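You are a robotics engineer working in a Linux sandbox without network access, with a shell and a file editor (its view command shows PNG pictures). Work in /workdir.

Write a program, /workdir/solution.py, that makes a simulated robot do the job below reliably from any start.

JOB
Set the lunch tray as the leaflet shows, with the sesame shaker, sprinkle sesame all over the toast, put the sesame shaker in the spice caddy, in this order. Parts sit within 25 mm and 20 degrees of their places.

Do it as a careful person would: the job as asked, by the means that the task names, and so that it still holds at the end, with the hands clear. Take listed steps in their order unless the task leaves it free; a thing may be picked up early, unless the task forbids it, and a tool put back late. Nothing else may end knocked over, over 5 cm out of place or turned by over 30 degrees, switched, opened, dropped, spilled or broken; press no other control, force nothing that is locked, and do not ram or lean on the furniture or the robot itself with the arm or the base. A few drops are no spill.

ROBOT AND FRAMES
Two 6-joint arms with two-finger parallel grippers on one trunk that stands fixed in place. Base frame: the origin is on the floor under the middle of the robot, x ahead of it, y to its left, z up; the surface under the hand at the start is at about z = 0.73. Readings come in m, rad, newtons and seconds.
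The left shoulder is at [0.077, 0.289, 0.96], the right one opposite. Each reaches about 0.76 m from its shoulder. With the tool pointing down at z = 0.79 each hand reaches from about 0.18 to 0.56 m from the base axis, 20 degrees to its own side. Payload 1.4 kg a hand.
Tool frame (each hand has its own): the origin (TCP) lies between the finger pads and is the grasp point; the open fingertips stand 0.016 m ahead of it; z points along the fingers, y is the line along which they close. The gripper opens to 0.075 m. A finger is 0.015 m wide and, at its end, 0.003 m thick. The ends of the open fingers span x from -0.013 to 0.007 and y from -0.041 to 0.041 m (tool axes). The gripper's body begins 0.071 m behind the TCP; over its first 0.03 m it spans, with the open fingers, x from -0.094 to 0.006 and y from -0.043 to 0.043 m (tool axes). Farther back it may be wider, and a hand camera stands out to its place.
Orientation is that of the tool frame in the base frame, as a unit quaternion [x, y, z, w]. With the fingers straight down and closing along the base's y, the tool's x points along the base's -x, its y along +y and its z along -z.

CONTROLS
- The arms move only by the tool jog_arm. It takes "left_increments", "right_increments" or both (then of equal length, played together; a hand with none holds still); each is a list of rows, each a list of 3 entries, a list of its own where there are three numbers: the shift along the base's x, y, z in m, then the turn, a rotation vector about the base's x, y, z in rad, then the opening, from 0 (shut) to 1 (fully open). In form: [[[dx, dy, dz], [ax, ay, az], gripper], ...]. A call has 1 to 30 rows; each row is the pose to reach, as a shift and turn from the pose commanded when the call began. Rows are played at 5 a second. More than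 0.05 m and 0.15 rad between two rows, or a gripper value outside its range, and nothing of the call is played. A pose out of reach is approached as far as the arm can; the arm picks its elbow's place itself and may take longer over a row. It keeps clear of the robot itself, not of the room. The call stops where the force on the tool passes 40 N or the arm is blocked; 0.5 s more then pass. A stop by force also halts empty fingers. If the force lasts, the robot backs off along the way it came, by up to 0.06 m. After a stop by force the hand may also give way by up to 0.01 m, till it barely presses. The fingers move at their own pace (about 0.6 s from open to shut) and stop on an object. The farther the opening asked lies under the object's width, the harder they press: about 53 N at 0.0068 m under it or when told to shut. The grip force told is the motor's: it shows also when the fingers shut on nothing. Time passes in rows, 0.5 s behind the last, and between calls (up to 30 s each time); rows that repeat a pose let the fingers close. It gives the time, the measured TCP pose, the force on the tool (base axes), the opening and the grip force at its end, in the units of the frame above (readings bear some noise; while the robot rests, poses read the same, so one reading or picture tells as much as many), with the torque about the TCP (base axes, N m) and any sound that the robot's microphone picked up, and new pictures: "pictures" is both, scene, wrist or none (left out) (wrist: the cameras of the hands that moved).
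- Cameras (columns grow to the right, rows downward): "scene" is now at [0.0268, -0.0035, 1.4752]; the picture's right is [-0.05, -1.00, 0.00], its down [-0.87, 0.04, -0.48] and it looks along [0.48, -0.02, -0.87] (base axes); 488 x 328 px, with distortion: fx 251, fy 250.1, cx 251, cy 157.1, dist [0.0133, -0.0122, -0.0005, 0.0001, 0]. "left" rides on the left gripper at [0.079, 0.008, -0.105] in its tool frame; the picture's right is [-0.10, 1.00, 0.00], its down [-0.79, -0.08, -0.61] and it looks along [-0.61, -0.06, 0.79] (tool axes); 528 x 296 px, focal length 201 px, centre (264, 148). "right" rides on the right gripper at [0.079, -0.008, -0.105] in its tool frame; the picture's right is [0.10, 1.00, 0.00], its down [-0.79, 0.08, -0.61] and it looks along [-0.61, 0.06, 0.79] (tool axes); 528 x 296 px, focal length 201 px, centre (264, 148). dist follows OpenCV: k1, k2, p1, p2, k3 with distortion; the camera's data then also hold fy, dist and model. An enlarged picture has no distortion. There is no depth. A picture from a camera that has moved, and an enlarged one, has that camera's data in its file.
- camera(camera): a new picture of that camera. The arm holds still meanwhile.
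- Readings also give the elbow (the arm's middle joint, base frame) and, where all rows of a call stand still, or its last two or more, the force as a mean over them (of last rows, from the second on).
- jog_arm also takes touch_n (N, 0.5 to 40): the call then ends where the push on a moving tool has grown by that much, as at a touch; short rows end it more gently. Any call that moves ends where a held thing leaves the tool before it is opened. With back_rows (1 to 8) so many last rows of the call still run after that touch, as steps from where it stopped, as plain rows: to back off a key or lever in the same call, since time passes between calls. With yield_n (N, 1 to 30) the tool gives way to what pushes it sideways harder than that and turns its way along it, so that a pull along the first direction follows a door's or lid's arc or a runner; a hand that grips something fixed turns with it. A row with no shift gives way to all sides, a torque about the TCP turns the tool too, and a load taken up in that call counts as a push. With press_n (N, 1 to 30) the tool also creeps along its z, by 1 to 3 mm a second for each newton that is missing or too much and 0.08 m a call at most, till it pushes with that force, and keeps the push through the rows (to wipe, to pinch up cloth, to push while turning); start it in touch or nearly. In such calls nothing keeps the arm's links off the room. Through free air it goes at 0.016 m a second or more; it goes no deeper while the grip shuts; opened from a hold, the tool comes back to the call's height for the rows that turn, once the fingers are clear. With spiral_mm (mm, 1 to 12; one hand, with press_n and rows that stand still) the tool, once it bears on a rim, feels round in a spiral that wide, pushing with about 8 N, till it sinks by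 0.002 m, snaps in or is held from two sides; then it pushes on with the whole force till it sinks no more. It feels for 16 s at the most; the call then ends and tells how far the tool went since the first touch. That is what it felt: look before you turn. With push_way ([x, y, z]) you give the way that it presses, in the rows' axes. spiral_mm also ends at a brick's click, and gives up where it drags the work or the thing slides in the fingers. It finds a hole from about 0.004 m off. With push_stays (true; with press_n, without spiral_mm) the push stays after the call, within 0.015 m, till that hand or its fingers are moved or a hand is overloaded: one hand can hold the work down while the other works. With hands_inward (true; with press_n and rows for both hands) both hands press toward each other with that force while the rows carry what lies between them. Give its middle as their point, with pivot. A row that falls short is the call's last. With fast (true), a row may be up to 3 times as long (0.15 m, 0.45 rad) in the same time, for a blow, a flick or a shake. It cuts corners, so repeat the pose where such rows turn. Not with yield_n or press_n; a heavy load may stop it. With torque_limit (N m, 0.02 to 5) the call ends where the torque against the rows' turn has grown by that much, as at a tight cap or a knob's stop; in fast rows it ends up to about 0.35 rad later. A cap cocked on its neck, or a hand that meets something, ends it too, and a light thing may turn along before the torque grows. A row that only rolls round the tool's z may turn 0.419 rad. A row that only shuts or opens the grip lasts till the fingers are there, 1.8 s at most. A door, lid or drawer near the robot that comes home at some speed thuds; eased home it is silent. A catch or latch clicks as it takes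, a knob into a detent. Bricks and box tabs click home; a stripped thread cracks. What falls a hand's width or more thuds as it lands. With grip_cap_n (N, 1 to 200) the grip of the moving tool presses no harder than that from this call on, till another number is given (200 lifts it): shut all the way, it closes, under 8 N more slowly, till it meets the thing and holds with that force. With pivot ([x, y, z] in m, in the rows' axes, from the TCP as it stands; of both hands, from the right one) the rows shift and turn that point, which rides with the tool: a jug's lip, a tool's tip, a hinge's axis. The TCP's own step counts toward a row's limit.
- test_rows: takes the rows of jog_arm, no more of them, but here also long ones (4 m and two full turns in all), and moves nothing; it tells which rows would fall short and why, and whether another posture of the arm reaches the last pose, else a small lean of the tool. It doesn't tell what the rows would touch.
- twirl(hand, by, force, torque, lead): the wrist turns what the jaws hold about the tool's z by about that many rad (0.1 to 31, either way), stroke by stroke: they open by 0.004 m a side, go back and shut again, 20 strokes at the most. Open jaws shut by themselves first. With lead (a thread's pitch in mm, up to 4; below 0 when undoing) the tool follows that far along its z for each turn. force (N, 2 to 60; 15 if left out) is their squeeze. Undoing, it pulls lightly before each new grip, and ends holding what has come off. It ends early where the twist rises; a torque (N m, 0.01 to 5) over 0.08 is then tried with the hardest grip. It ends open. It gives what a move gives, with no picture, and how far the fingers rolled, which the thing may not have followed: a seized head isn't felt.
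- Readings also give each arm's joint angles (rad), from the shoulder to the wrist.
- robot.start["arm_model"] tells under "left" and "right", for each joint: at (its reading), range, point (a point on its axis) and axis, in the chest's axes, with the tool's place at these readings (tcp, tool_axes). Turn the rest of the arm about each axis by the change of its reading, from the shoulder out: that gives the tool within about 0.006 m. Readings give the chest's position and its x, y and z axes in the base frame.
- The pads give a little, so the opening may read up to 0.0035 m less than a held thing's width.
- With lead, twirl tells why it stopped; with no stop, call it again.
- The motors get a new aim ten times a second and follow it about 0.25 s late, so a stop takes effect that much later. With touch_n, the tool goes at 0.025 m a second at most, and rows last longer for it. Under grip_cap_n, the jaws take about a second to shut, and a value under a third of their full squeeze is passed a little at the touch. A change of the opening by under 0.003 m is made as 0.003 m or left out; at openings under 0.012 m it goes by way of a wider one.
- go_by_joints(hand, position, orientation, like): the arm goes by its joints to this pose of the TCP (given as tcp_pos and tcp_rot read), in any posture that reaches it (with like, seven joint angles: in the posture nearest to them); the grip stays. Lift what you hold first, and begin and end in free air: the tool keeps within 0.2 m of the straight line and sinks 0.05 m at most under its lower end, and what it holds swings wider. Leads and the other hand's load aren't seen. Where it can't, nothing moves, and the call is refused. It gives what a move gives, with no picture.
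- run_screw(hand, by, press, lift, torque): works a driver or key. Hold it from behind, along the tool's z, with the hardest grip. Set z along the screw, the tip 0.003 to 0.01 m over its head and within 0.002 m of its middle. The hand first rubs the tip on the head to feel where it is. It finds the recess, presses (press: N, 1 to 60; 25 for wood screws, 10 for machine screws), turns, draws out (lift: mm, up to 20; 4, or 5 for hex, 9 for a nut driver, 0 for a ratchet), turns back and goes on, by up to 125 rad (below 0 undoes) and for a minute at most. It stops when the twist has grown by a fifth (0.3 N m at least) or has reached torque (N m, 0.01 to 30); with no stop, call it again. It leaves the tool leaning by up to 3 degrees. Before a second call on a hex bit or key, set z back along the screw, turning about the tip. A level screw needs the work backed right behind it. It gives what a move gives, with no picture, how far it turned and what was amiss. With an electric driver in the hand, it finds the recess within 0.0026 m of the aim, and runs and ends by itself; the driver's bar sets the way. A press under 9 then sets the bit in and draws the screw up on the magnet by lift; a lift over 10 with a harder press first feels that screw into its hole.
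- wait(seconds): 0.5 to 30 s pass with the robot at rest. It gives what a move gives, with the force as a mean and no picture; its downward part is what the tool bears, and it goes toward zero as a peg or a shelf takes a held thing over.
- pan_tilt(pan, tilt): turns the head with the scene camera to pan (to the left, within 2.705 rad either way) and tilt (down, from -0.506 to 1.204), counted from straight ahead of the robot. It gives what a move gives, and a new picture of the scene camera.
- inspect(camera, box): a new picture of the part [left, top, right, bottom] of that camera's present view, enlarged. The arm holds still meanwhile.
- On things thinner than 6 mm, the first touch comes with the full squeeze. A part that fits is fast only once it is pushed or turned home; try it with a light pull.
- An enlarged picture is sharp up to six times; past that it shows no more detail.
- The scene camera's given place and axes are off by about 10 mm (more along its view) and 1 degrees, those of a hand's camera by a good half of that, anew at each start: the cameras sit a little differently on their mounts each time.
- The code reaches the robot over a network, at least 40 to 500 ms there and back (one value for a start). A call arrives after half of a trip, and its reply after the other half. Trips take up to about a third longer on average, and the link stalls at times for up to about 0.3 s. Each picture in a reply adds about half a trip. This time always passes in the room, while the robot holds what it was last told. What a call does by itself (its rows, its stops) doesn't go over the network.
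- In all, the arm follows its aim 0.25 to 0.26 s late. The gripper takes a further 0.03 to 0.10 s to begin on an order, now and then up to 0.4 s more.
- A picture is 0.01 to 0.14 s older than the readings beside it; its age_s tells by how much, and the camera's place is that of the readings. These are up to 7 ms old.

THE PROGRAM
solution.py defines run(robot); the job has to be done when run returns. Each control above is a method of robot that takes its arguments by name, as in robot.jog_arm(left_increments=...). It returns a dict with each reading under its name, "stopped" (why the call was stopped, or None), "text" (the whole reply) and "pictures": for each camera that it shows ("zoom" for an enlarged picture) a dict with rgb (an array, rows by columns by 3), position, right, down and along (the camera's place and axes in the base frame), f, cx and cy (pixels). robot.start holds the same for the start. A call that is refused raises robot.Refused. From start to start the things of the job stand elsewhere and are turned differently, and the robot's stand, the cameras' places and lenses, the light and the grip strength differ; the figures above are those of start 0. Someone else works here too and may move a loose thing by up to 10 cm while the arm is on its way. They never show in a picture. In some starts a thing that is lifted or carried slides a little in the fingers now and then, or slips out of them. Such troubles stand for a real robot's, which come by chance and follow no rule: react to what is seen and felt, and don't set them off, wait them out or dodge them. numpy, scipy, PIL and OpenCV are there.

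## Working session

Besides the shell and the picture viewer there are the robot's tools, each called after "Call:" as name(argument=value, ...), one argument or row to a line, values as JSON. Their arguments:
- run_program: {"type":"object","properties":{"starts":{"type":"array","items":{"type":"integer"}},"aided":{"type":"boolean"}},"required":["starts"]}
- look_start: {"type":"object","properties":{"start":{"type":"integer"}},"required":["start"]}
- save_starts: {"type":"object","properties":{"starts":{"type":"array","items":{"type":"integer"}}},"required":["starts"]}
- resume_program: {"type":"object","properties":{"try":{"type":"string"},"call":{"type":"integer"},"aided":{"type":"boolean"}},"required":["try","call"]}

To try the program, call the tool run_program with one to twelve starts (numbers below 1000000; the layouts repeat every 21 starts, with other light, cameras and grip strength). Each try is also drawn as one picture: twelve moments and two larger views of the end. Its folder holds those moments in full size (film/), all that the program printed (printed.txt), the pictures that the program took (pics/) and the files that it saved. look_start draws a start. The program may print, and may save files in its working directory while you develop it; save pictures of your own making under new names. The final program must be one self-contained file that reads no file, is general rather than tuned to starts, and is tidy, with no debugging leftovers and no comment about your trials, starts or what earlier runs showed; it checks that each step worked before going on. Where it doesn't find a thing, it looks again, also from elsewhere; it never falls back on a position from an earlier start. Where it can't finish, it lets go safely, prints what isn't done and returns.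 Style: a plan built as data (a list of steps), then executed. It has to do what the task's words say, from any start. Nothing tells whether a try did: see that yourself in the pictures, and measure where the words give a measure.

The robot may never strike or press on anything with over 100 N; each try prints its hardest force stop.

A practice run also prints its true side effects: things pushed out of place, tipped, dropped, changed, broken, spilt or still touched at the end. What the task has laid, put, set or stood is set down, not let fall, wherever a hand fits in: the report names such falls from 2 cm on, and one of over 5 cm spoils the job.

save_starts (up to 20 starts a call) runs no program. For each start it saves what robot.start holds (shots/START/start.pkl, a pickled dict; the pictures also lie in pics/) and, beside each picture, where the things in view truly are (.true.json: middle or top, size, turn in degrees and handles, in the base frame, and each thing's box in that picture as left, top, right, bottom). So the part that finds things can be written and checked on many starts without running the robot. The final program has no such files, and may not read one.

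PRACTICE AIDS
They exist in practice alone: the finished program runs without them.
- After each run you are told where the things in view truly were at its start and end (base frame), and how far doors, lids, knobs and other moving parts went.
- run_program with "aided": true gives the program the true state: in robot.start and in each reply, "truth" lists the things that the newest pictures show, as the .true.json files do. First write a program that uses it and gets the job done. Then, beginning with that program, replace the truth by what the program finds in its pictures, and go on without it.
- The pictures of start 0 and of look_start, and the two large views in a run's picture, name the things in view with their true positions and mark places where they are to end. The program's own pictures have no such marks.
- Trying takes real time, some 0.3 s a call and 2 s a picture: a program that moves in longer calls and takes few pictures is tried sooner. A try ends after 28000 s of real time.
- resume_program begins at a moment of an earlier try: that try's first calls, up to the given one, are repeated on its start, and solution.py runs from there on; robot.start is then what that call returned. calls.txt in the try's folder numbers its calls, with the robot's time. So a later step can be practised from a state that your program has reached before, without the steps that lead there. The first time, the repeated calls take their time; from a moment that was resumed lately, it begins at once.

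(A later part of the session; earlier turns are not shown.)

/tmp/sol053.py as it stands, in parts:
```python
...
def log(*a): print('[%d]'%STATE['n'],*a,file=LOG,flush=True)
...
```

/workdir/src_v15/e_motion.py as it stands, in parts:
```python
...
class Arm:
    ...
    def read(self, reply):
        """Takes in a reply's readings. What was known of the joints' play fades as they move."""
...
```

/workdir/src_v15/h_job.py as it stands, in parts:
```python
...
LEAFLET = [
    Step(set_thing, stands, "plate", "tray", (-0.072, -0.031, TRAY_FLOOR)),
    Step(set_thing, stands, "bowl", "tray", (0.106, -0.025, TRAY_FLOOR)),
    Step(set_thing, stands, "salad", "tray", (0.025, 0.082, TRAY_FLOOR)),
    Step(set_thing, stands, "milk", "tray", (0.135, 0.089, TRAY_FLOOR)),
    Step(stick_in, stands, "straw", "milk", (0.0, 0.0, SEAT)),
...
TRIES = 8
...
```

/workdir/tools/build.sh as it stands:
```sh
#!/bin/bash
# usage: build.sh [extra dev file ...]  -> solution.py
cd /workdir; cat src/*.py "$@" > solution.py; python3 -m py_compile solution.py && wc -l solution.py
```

```bash
cd /workdir; for s in 194 195 167 205; do echo "== $s"; python3 - $s <<'E'
import sys
L=[l.split() for l in open(f'/workdir/runs/075_start{sys.argv[1]}/calls.txt')]
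run=[]
for l in L[:900]:
    if l[3]=='jog_arm': run.append(l)
    else:
        if len(run)>13: print('calls',run[0][0],'-',run[-1][0],len(run),'t',run[0][1],run[-1][1])
        run=[]
E
done; ls runs/075_start194/pics/*.png | sed 's/.*\///' | tr '\n' ' '; grep -h "fingers 0.00[56]" runs/074*/log.txt | cut -c1-60 | head -40
```

```text
== 194
calls 183 - 262 80 t 395.6 526.1
calls 285 - 347 63 t 571.1 666.3
== 195
calls 227 - 295 69 t 555.0 656.0
calls 307 - 389 83 t 672.9 787.2
calls 599 - 673 75 t 1444.4 1547.0
== 167
calls 183 - 225 43 t 395.3 458.2
== 205
calls 176 - 216 41 t 332.7 386.6
000_left.png 000_right.png 000_scene.png 005_scene.png 006_zoom.png 007_zoom.png 008_zoom.png 009_zoom.png 010_zoom.png 011_zoom.png 015_zoom.png 016_left.png 019_left.png 023_left.png 030_zoom.png 031_right.png 034_right.png 037_right.png 043_left.png 047_left.png 058_left.png 061_left.png 065_left.png 069_left.png 074_left.png 076_left.png 088_zoom.png 089_zoom.png 090_zoom.png 091_zoom.png 092_zoom.png 093_zoom.png 096_right.png 099_right.png 110_right.png 114_right.png 118_right.png 123_right.png 125_right.png 134_zoom.png 135_zoom.png 136_zoom.png 137_zoom.png 138_zoom.png 139_zoom.png 143_right.png 145_right.png 153_right.png 155_right.png 159_right.png 163_right.png 171_zoom.png 172_zoom.png 173_zoom.png 174_zoom.png 175_zoom.png 176_zoom.png 179_right.png 181_right.png 186_right.png 190_right.png 193_right.png 197_right.png 205_zoom.png 206_zoom.png 207_zoom.png 208_zoom.png 209_zoom.png 210_zoom.png 215_right.png 217_right.png 303_zoom.png 304_zoom.png 305_zoom.png 306_zoom.png 307_zoom.png 308_zoom.png 312_right.png 315_zoom.png 316_zoom.png 317_zoom.png 318_zoom.png 319_zoom.png 320_zoom.png 324_right.png 326_right.png 393_right.png 396_right.png 398_right.png 399_zoom.png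 401_zoom.png 404_zoom.png 411_zoom.png 412_zoom.png 413_zoom.png 414_zoom.png 415_zoom.png 416_zoom.png 419_right.png 421_right.png 429_right.png 432_right.png 435_right.png 445_zoom.png 446_zoom.png 447_zoom.png 448_zoom.png 449_zoom.png 450_zoom.png 452_right.png 454_right.png 457_zoom.png 458_zoom.png 459_zoom.png 460_zoom.png 461_zoom.png 462_zoom.png 465_right.png 468_right.png 475_right.png 478_right.png 480_right.png 489_zoom.png 490_zoom.png 491_zoom.png 492_zoom.png 493_zoom.png 494_zoom.png 497_left.png 501_left.png 515_zoom.png 516_zoom.png 517_zoom.png 518_zoom.png 519_zoom.png 520_zoom.png 523_right.png 525_right.png 532_right.png 535_right.png 538_right.png 540_right.png 547_zoom.png 548_zoom.png 549_zoom.png 550_zoom.png 551_zoom.png 552_zoom.png 554_left.png 556_left.png 564_left.png 567_zoom.png 568_left.png 571_left.png 585_left.png 588_zoom.png 589_left.png 592_left.png 606_left.png 609_zoom.png 610_left.png 613_left.png 620_left.png 625_zoom.png 626_zoom.png 627_zoom.png 628_zoom.png 629_zoom.png 630_zoom.png 631_zoom.png 634_left.png 636_left.png 640_left.png 648_zoom.png 649_zoom.png 650_zoom.png 651_zoom.png 652_zoom.png 653_zoom.png [200]   fingers 0.006 width 0.0057 grip 0.5 F [ 0.9 -0.9  1.
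[204]   fingers 0.006 width 0.0057 grip 0.7 F [-0.2  0.3  0.
[182]   fingers 0.006 width 0.0056 grip 0.6 F [-4.3 -0.4 -0.
[201]   fingers 0.006 width 0.0056 grip 1.1 F [-1.8 -1.4 -0.
[225]   fingers 0.006 width 0.0057 grip 1.4 F [-2.1 -0.8 -0.
[195]   fingers 0.006 width 0.0058 grip 0.8 F [0.6 0.7 1.3]
[219]   fingers 0.006 width 0.0058 grip 0.6 F [ 0.5 -0.2  0.
[221]   fingers 0.006 width 0.0054 grip 1.0 F [-0.3  0.1  0.
[190]   fingers 0.006 width 0.0059 grip 0.5 F [-0.6 -0.3  0.
[194]   fingers 0.006 width 0.0059 grip 0.4 F [-2.5 -0.1  0.
[202]   fingers 0.006 width 0.0059 grip 0.6 F [-1.5 -0.7  0.
[204]   fingers 0.006 width 0.0059 grip 1.0 F [-1.5 -0.5  0.
[222]   fingers 0.006 width 0.0053 grip 1.1 F [ 0.2 -0.6  0.
[237]   fingers 0.006 width 0.0058 grip 0.5 F [ 0.9 -0.7  0.
[249]   fingers 0.006 width 0.0058 grip 0.9 F [-3.  -0.2 -1.
[261]   fingers 0.006 width 0.0058 grip 1.4 F [ 0.   0.6 -0.
[275]   fingers 0.006 width 0.0054 grip 1.2 F [-0.5 -0.4 -0.
[266]   fingers 0.006 width 0.0060 grip 0.9 F [ 0.3  0.1 -1.
[274]   fingers 0.006 width 0.0060 grip 0.9 F [-0.8  0.  -1.
[276]   fingers 0.006 width 0.0054 grip 0.7 F [-0.8  1.  -1.
[220]   fingers 0.006 width 0.0058 grip 1.1 F [ 0.7  0.3 -0.
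[224]   fingers 0.006 width 0.0054 grip 1.2 F [-0.2 -0.4 -0.
[214]   fingers 0.006 width 0.0058 grip 0.6 F [ 0.  -0.5 -0.
[230]   fingers 0.006 width 0.0057 grip 2.0 F [0.2 0.9 0.2]
[208]   fingers 0.006 width 0.0059 grip 0.6 F [-2.   0.1  0.
[214]   fingers 0.006 width 0.0058 grip 0.5 F [-0.5 -0.9 -0.
[218]   fingers 0.006 width 0.0058 grip 0.4 F [ 0.3  0.9 -0.
[228]   fingers 0.006 width 0.0056 grip 1.6 F [-0.2 -0.8  0.
```

```bash
cd /workdir; sed -n 180,194p runs/075_start194/calls.txt | tr '\n' ';'; echo; sed -n 254,266p runs/075_start194/calls.txt | tr '\n' ';'; echo;  sed -n 224,238p runs/075_start195/calls.txt | tr '\n' ';'; echo; sed -n 288,298p runs/075_start195/calls.txt | tr '\n' ';'; echo; sed -n 96,135p runs/075_start195/calls.txt | awk '{printf "%s:%s:%s ",$1,$2,substr($4,1,3)}'; echo; python3 - <<'E'
import glob,re
import numpy as np
rows=[]
for f in sorted(glob.glob('/workdir/runs/0[4-7][0-9]_start*/log.txt')):
    L=open(f).read().split('\n'); cur=None
    for l in L:
        m=re.match(r'\[(\d+)\] TAKE straw',l)
        if m: cur=[int(m[1]),[]]; rows.append((f.split('/')[3],cur))
        elif 'TAKE' in l: cur=None
        m=re.match(r'\[(\d+)\]   fingers 0.00[567] width ([\d.]+) grip ([\d.]+)',l)
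        if m and cur: cur[1].append((int(m[1])-cur[0],float(m[2])*1000,float(m[3])))
n=[(c[1][-1][0]-8)//2 for f,c in rows if c[1]]
print(len(n),sorted(n))
A=np.array([x for f,c in rows for x in c[1]])
for w in np.unique(A[:,1].round(1)): s=A[A[:,1].round(1)==w,2]; print(w,len(s),np.percentile(s,[0,10,50,90,100]).round(1))
E
```

```text
180 391.3 s camera;181 393.2 s jog_arm;182 393.6 s camera;183 395.6 s jog_arm;184 397.4 s jog_arm;185 399.0 s jog_arm;186 401.8 s jog_arm;187 403.4 s jog_arm;188 405.1 s jog_arm;189 406.7 s jog_arm;190 408.1 s jog_arm;191 409.8 s jog_arm;192 411.6 s jog_arm;193 413.1 s jog_arm;194 414.4 s jog_arm;
254 503.7 s jog_arm;255 505.0 s jog_arm;256 506.5 s jog_arm;257 507.8 s jog_arm;258 509.3 s jog_arm;259 510.8 s jog_arm;260 515.8 s jog_arm;261 520.7 s jog_arm;262 526.1 s jog_arm;263 526.5 s inspect;264 527.0 s inspect;265 527.6 s inspect;266 528.2 s inspect;
224 551.4 s camera;225 553.1 s jog_arm;226 553.3 s camera;227 555.0 s jog_arm;228 556.6 s jog_arm;229 558.2 s jog_arm;230 560.8 s jog_arm;231 562.1 s jog_arm;232 564.0 s jog_arm;233 565.7 s jog_arm;234 566.8 s jog_arm;235 568.0 s jog_arm;236 569.5 s jog_arm;237 570.8 s jog_arm;238 572.2 s jog_arm;
288 640.8 s jog_arm;289 642.0 s jog_arm;290 643.6 s jog_arm;291 644.8 s jog_arm;292 646.2 s jog_arm;293 647.6 s jog_arm;294 651.7 s jog_arm;295 656.0 s jog_arm;296 656.4 s inspect;297 656.7 s inspect;298 657.1 s inspect;
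96:206.2:cam 97:208.9:jog 98:210.6:jog 99:212.1:jog 100:212.4:cam 101:214.2:jog 102:215.8:jog 103:218.4:jog 104:220.0:jog 105:221.5:jog 106:224.1:jog 107:226.1:jog 108:227.9:jog 109:229.7:jog 110:229.9:cam 111:231.9:jog 112:233.5:jog 113:233.8:cam 114:239.8:jog 115:241.3:jog 116:244.7:jog 117:249.1:jog 118:253.9:jog 119:254.1:ins 120:254.5:ins 121:254.9:ins 122:255.3:ins 123:255.6:ins 124:256.0:ins 125:261.7:jog 126:265.9:jog 127:266.1:cam 128:269.1:jog 129:269.4:cam 130:271.1:jog 131:272.6:jog 132:275.6:jog 133:277.2:jog 134:278.8:jog 135:281.4:jog 
99 [1, 2, 2, 2, 3, 3, 4, 5, 5, 5, 6, 7, 7, 7, 7, 7, 7, 8, 8, 8, 9, 9, 9, 9, 9, 10, 11, 11, 11, 11, 11, 11, 11, 11, 12, 12, 12, 12, 12, 12, 12, 12, 13, 13, 13, 13, 13, 13, 14, 14, 14, 14, 14, 15, 16, 16, 16, 16, 17, 17, 17, 18, 18, 18, 18, 19, 19, 19, 19, 20, 20, 20, 20, 20, 20, 20, 20, 21, 21, 21, 21, 22, 22, 23, 23, 23, 24, 24, 24, 25, 26, 26, 27, 30, 31, 32, 32, 33, 36]
5.1 1 [2.8 2.8 2.8 2.8 2.8]
5.3 4 [0.7 0.8 1.2 1.6 1.8]
5.4 15 [0.4 0.5 0.9 1.6 1.7]
5.5 23 [0.4 0.4 0.7 1.4 1.6]
5.6 37 [0.4 0.5 0.9 1.4 1.6]
5.7 48 [0.4 0.4 0.7 1.1 2. ]
5.8 64 [0.4 0.4 0.6 1.1 1.7]
5.9 38 [0.4 0.4 0.6 0.9 1.6]
6.0 36 [0.4 0.4 0.5 0.9 1.2]
6.1 11 [0.4 0.4 0.5 0.8 0.8]
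6.2 5 [0.4 0.4 0.4 0.5 0.6]
6.3 3 [0.4 0.4 0.5 1.  1.1]
6.4 3 [0.4 0.4 0.5 0.9 1. ]
6.5 1 [0.4 0.4 0.4 0.4 0.4]
```

```bash
cd /workdir; cat > dev/t_diag.py <<'E'

PLAN = LEAFLET[:3]; TRIES=2; WATCH=330
_run1=run
def run(robot):
    if robot.start['clock']<50: return _run1(robot)
    def f(o):
        r=robot.jog_arm(right_increments=[[[0,0,0],[0,0,0],o/0.075]]*2,grip_cap_n=200); return r['right_width']*1000,r['right_grip_force']
    out=[]
    for o in 0.006+np.linspace(0.0006,-0.0004,40):
        a=f(o+0.0035); b=f(o); out.append('%.2f:%.1f/%.1f>%.1f/%.1f'%(o*1000,*a,*b))
        if (b[1]>=0.6 and b[0]<5.75) or (b[0]<5.1 and b[1]<0.2): break
    print(' '.join(out))
E
tools/build.sh dev/log.py dev/t_diag.py
```

```text
2418 solution.py
```

Call:
resume_program(
  try="075_start194",
  call=186,
  aided=true,
)

```text
start 194: the program ran to its end; ended at 477 s after 52 calls; force stops 0; side effects: ln straw broken; ln straw is still touched; picture: runs/076_start194/film.png
truly, at the start (base frame, m): lunch tray middle [0.289, 0.044, 0.738], turned -89.0 degrees; toast plate middle [0.257, 0.406, 0.74], turned -82.0 degrees; goulash bowl middle [0.229, -0.494, 0.758], turned 50.0 degrees; sprout salad dish middle [0.348, -0.239, 0.747], turned -93.0 degrees; small milk pack middle [0.34, -0.366, 0.766], turned -95.0 degrees; mandarin middle [0.237, -0.237, 0.75], turned 108.0 degrees; grape jelly cup middle [0.607, -0.288, 0.747], turned -149.0 degrees; school spoon middle [0.47, -0.318, 0.746], turned -97.0 degrees; drinking straw middle [0.5, -0.074, 0.797], turned -80.0 degrees; honey toast middle [0.257, 0.405, 0.743]; caddy top [0.448, 0.423, 0.735], turned -123.0 degrees; straw holder middle [0.499, -0.074, 0.747], turned -80.0 degrees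; spoon rest middle [0.471, -0.311, 0.736], turned -97.0 degrees; spice caddy middle [0.448, 0.423, 0.741], turned -123.0 degrees; school lunch leaflet middle [0.674, 0.002, 0.863], turned -90.0 degrees
truly, at the end (base frame, m): lunch tray middle [0.289, 0.044, 0.738], turned -89.0 degrees; toast plate middle [0.256, 0.113, 0.744], turned -118.0 degrees; goulash bowl middle [0.265, -0.062, 0.762], turned 48.0 degrees; sprout salad dish middle [0.37, 0.021, 0.751], turned -90.0 degrees; small milk pack middle [0.38, -0.09, 0.77], turned -90.0 degrees; mandarin middle [0.237, -0.237, 0.75], turned 108.0 degrees; grape jelly cup middle [0.607, -0.288, 0.747], turned -149.0 degrees; school spoon middle [0.47, -0.318, 0.746], turned -97.0 degrees; drinking straw middle [0.503, -0.071, 0.798], turned -90.0 degrees; sesame shaker middle [0.518, 0.268, 0.773], turned -99.0 degrees; honey toast middle [0.256, 0.113, 0.747]; caddy top [0.448, 0.423, 0.735], turned -123.0 degrees; straw holder middle [0.503, -0.071, 0.747], turned -81.0 degrees; school lunch leaflet middle [0.674, 0.002, 0.863], turned -90.0 degrees; spoon rest middle [0.471, -0.311, 0.736], turned -97.0 degrees
6.60:10.1/0.1>6.5/0.0 6.57:10.4/0.0>6.1/0.1 6.55:10.1/0.1>6.1/0.0 6.52:10.1/0.1>5.8/0.0 6.50:9.7/0.0>6.8/0.0 6.47:9.7/0.1>5.8/0.0 6.45:9.7/0.1>5.8/0.0 6.42:9.4/0.0>5.4/0.0 6.39:9.0/0.0>5.8/0.1 6.37:9.0/0.1>6.1/0.0 6.34:10.1/0.0>6.1/0.0 6.32:10.1/0.0>6.8/0.1 6.29:10.1/0.1>6.8/0.0 6.27:10.1/0.1>6.8/0.0 6.24:9.4/0.2>6.8/0.0 6.22:9.4/0.0>5.8/0.2 6.19:9.4/0.0>6.5/0.1 6.16:9.4/0.1>6.5/0.1 6.14:10.4/0.0>6.5/0.1 6.11:9.0/0.0>6.8/0.1 6.09:9.4/0.1>5.8/0.1 6.06:9.4/0.0>6.8/0.0 6.04:9.7/0.0>5.4/0.1 6.01:10.4/0.1>6.5/0.0 5.98:9.0/0.0>5.8/0.1 5.96:9.7/0.0>5.0/0.1
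```

Call:
run_program(
  starts=[195],
  aided=true,
)

```text
start 195: the program ran to its end; ended at 271 s after 128 calls; force stops 0; side effects: ln dish is still touched; picture: runs/077_start195/film.png
truly, at the start (base frame, m): lunch tray middle [0.475, 0.045, 0.738], turned -90.0 degrees; toast plate middle [0.403, 0.38, 0.74], turned -99.0 degrees; goulash bowl middle [0.396, -0.274, 0.758], turned 89.0 degrees; sprout salad dish middle [0.793, -0.199, 0.747], turned 0.0 degrees; small milk pack middle [0.525, -0.205, 0.766], turned -145.0 degrees; mandarin middle [0.473, -0.498, 0.75], turned 37.0 degrees; grape jelly cup middle [0.506, -0.41, 0.747], turned -27.0 degrees; school spoon middle [0.676, -0.273, 0.746], turned -100.0 degrees; drinking straw middle [0.606, -0.209, 0.797], turned -72.0 degrees; sesame shaker middle [0.582, 0.293, 0.773], turned -123.0 degrees; honey toast middle [0.403, 0.379, 0.743]; caddy top [0.668, 0.432, 0.735], turned -93.0 degrees
truly, at the end (base frame, m): lunch tray middle [0.475, 0.045, 0.738], turned -90.0 degrees; toast plate middle [0.441, 0.116, 0.744], turned -120.0 degrees; goulash bowl middle [0.454, -0.061, 0.762], turned 86.0 degrees; sprout salad dish middle [0.555, 0.022, 0.754], turned -48.0 degrees; small milk pack middle [0.525, -0.205, 0.766], turned -145.0 degrees; mandarin middle [0.473, -0.498, 0.75], turned 37.0 degrees; grape jelly cup middle [0.506, -0.41, 0.747], turned -27.0 degrees; school spoon middle [0.676, -0.273, 0.746], turned -100.0 degrees; sesame shaker middle [0.582, 0.293, 0.773], turned -123.0 degrees; honey toast middle [0.44, 0.117, 0.747]; caddy top [0.668, 0.432, 0.735], turned -93.0 degrees; school lunch leaflet middle [0.757, 0.084, 0.863], turned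 -92.0 degrees; spoon rest middle [0.677, -0.265, 0.736], turned -100.0 degrees; spice caddy middle [0.668, 0.432, 0.741], turned -93.0 degrees
watchdog
```

```bash
cd /workdir; d=$(ls -d runs/*_start195 | tail -1); sed -n '/TAKE salad/,$p' $d/log.txt | cut -c1-210 | head -40
```

```text
[97] TAKE salad right tilt 21 at [-34.7 -25.   38.3] cock [0.3, -0.52, 0.0] cost 15.5 cpu 14
[100] look r salad d [-1 -1  0  1 -1 -3] tra 0.08/12 mil 0.97/60 sal 0.55/38 spo 0.94/71 str 0.67/24 sha 0.79/14 cad 1.00/4 | salad pos [ 781.6 -209.7  730. ] tilt 0.0 TRUE [0.793, -0.199, 0.747] z0 0.73 tilt 0
[102] look r salad d [-1  0  0  0 -2 -1] tra 0.67/6 pla 0.00/6 sal 0.52/54 spo 0.90/96 | salad pos [ 782.7 -209.7  729.9] tilt 0.0 TRUE [0.793, -0.199, 0.747] z0 0.73 tilt 0 yaw 0.0
[105]   MOVED sprout salad dish [ 794. -198.  747.] -> [ 796. -198.  764.] tilt 32 yaw 0.0 -7.0
[105]   fingers 0.000 width 0.0025 grip 55.1 F [-6.9 -0.8  1.1]
[108] look r None d [ 0  0 -1  0  0  1] spo 0.84/38 sal 0.24/29 | salad pos [ 793.6 -203.2  769.7] tilt 34.2 TRUE [0.796, -0.198, 0.773] z0 0.726 tilt 32 yaw -7.0
[114] look r None d [0 1 0 1 0 1] tra 0.00/8 mil 1.00/17 jel 0.47/38 spo 0.90/10 sal 0.42/55 | salad pos [ 629.5 -322.8  756.3] tilt 6.4 TRUE [0.644, -0.315, 0.771] z0 0.751 tilt 2 yaw -25.0
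[117] look r None d [0 0 0 0 1 0] tra 0.22/9 mil 1.00/18 jel 0.52/33 spo 1.00/10 sal 0.59/29 | salad pos [ 633.9 -322.2  759.5] tilt 1.6 TRUE [0.646, -0.315, 0.775] z0 0.753 tilt 4 yaw -26.0
[121]   travel heights [32.2 28. ] cost 0.57
[122] look r tray d [ 0  0  0 -3  1  1] tra 0.95/22 pla 0.98/49 bow 1.00/67 sal 0.25/28 | salad pos [551.8  13.2 760.4] tilt 0.6 TRUE [0.558, 0.019, 0.776] z0 0.754 tilt 4 yaw -48.0
[124] look r tray d [ 0  0  0 -1 -1  0] tra 1.00/24 pla 0.98/49 bow 1.00/67 sal 0.25/28 | salad pos [550.2  15.1 760.2] tilt 0.1 TRUE [0.557, 0.02, 0.776] z0 0.754 tilt 4 yaw -48.0
[128]   let go salad [505.1  22.9 774.6] F [-5.2 -1.3  8.9]
[128] WATCHDOG
[128] END cpu 15 MB 287
[128] FINAL pla[ 1 -3] bow[0 4] sal[-2 -2] mil[115 -39] man[677 -99] jel[517 -68] spo[232 308]
```

```bash
cd /workdir; P=runs/075_start194/pics; python3 tools/mos.py 3 1.0 $P/190_right.png $P/193_right.png $P/197_right.png $P/215_right.png $P/217_right.png $P/324_right.png $P/326_right.png $P/393_right.png $P/396_right.png; cp /tmp/a.png /tmp/b.png; ls runs/076_start194/ runs/076_start194/film; sed -n 170,180p src/b_things.py
```

```text
runs/076_start194/:
calls.txt
film
film.png
log.txt
printed.txt
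solution.py

runs/076_start194/film:
00_0s.png
01_36s.png
02_56s.png
03_83s.png
04_111s.png
05_134s.png
06_174s.png
07_205s.png
08_265s.png
09_342s.png
10_406s.png
11_477s.png
    "bowl": Hold([(0, 0.0545, 0.057)], 0.013, 0.003, 0.020, 200, 24, flare=0.19, speed=0.016),
    "salad": Hold([(0, 0.0415, 0.035)], 0.012, 0.003, 0.019, 200, 24, flare=0.3, speed=0.02,
                  askew=tuple((-lean, 0, 0) for lean in (0.0, 0.45, 0.6, 0.68, 0.75, 0.82))),
    "milk": Hold([(0, 0, 0.050), (0.008, 0, 0.058), (-0.008, 0, 0.058)], 0.014, 0.054, 0.075, 8, 4, slide=0.034,
                 askew=((0, 0, 0), (0, 0, 0.22), (0, 0, -0.22)), stray=200.0),
    "mandarin": Hold([(0, 0, 0.021)], 0.011, 0.054, 0.072, 6, 24, slide=0.018),
    "jelly": Hold([(0, 0, 0.032)], 0.013, 0.052, 0.070, 6, 24, slide=0.018),
    "spoon": Hold([(x, 0, 0.004) for x in (-0.005, -0.018, -0.060)], 0.004, 0.012, 0.026, 25, 1, slide=0.024,
                  leans=tuple(np.linspace(-0.72, 0.72, 13))),
    "straw": Hold([(0, 0, 0.108), (0, 0, 0.094)], 0.012, 0.006, 0.026, 200, 24, slide=0.028, frail=True),
    "shaker": Hold([(0, 0, 0.052)], 0.014, 0.042, 0.066, 200, 24, sag=0.01, slide=0.034),
```

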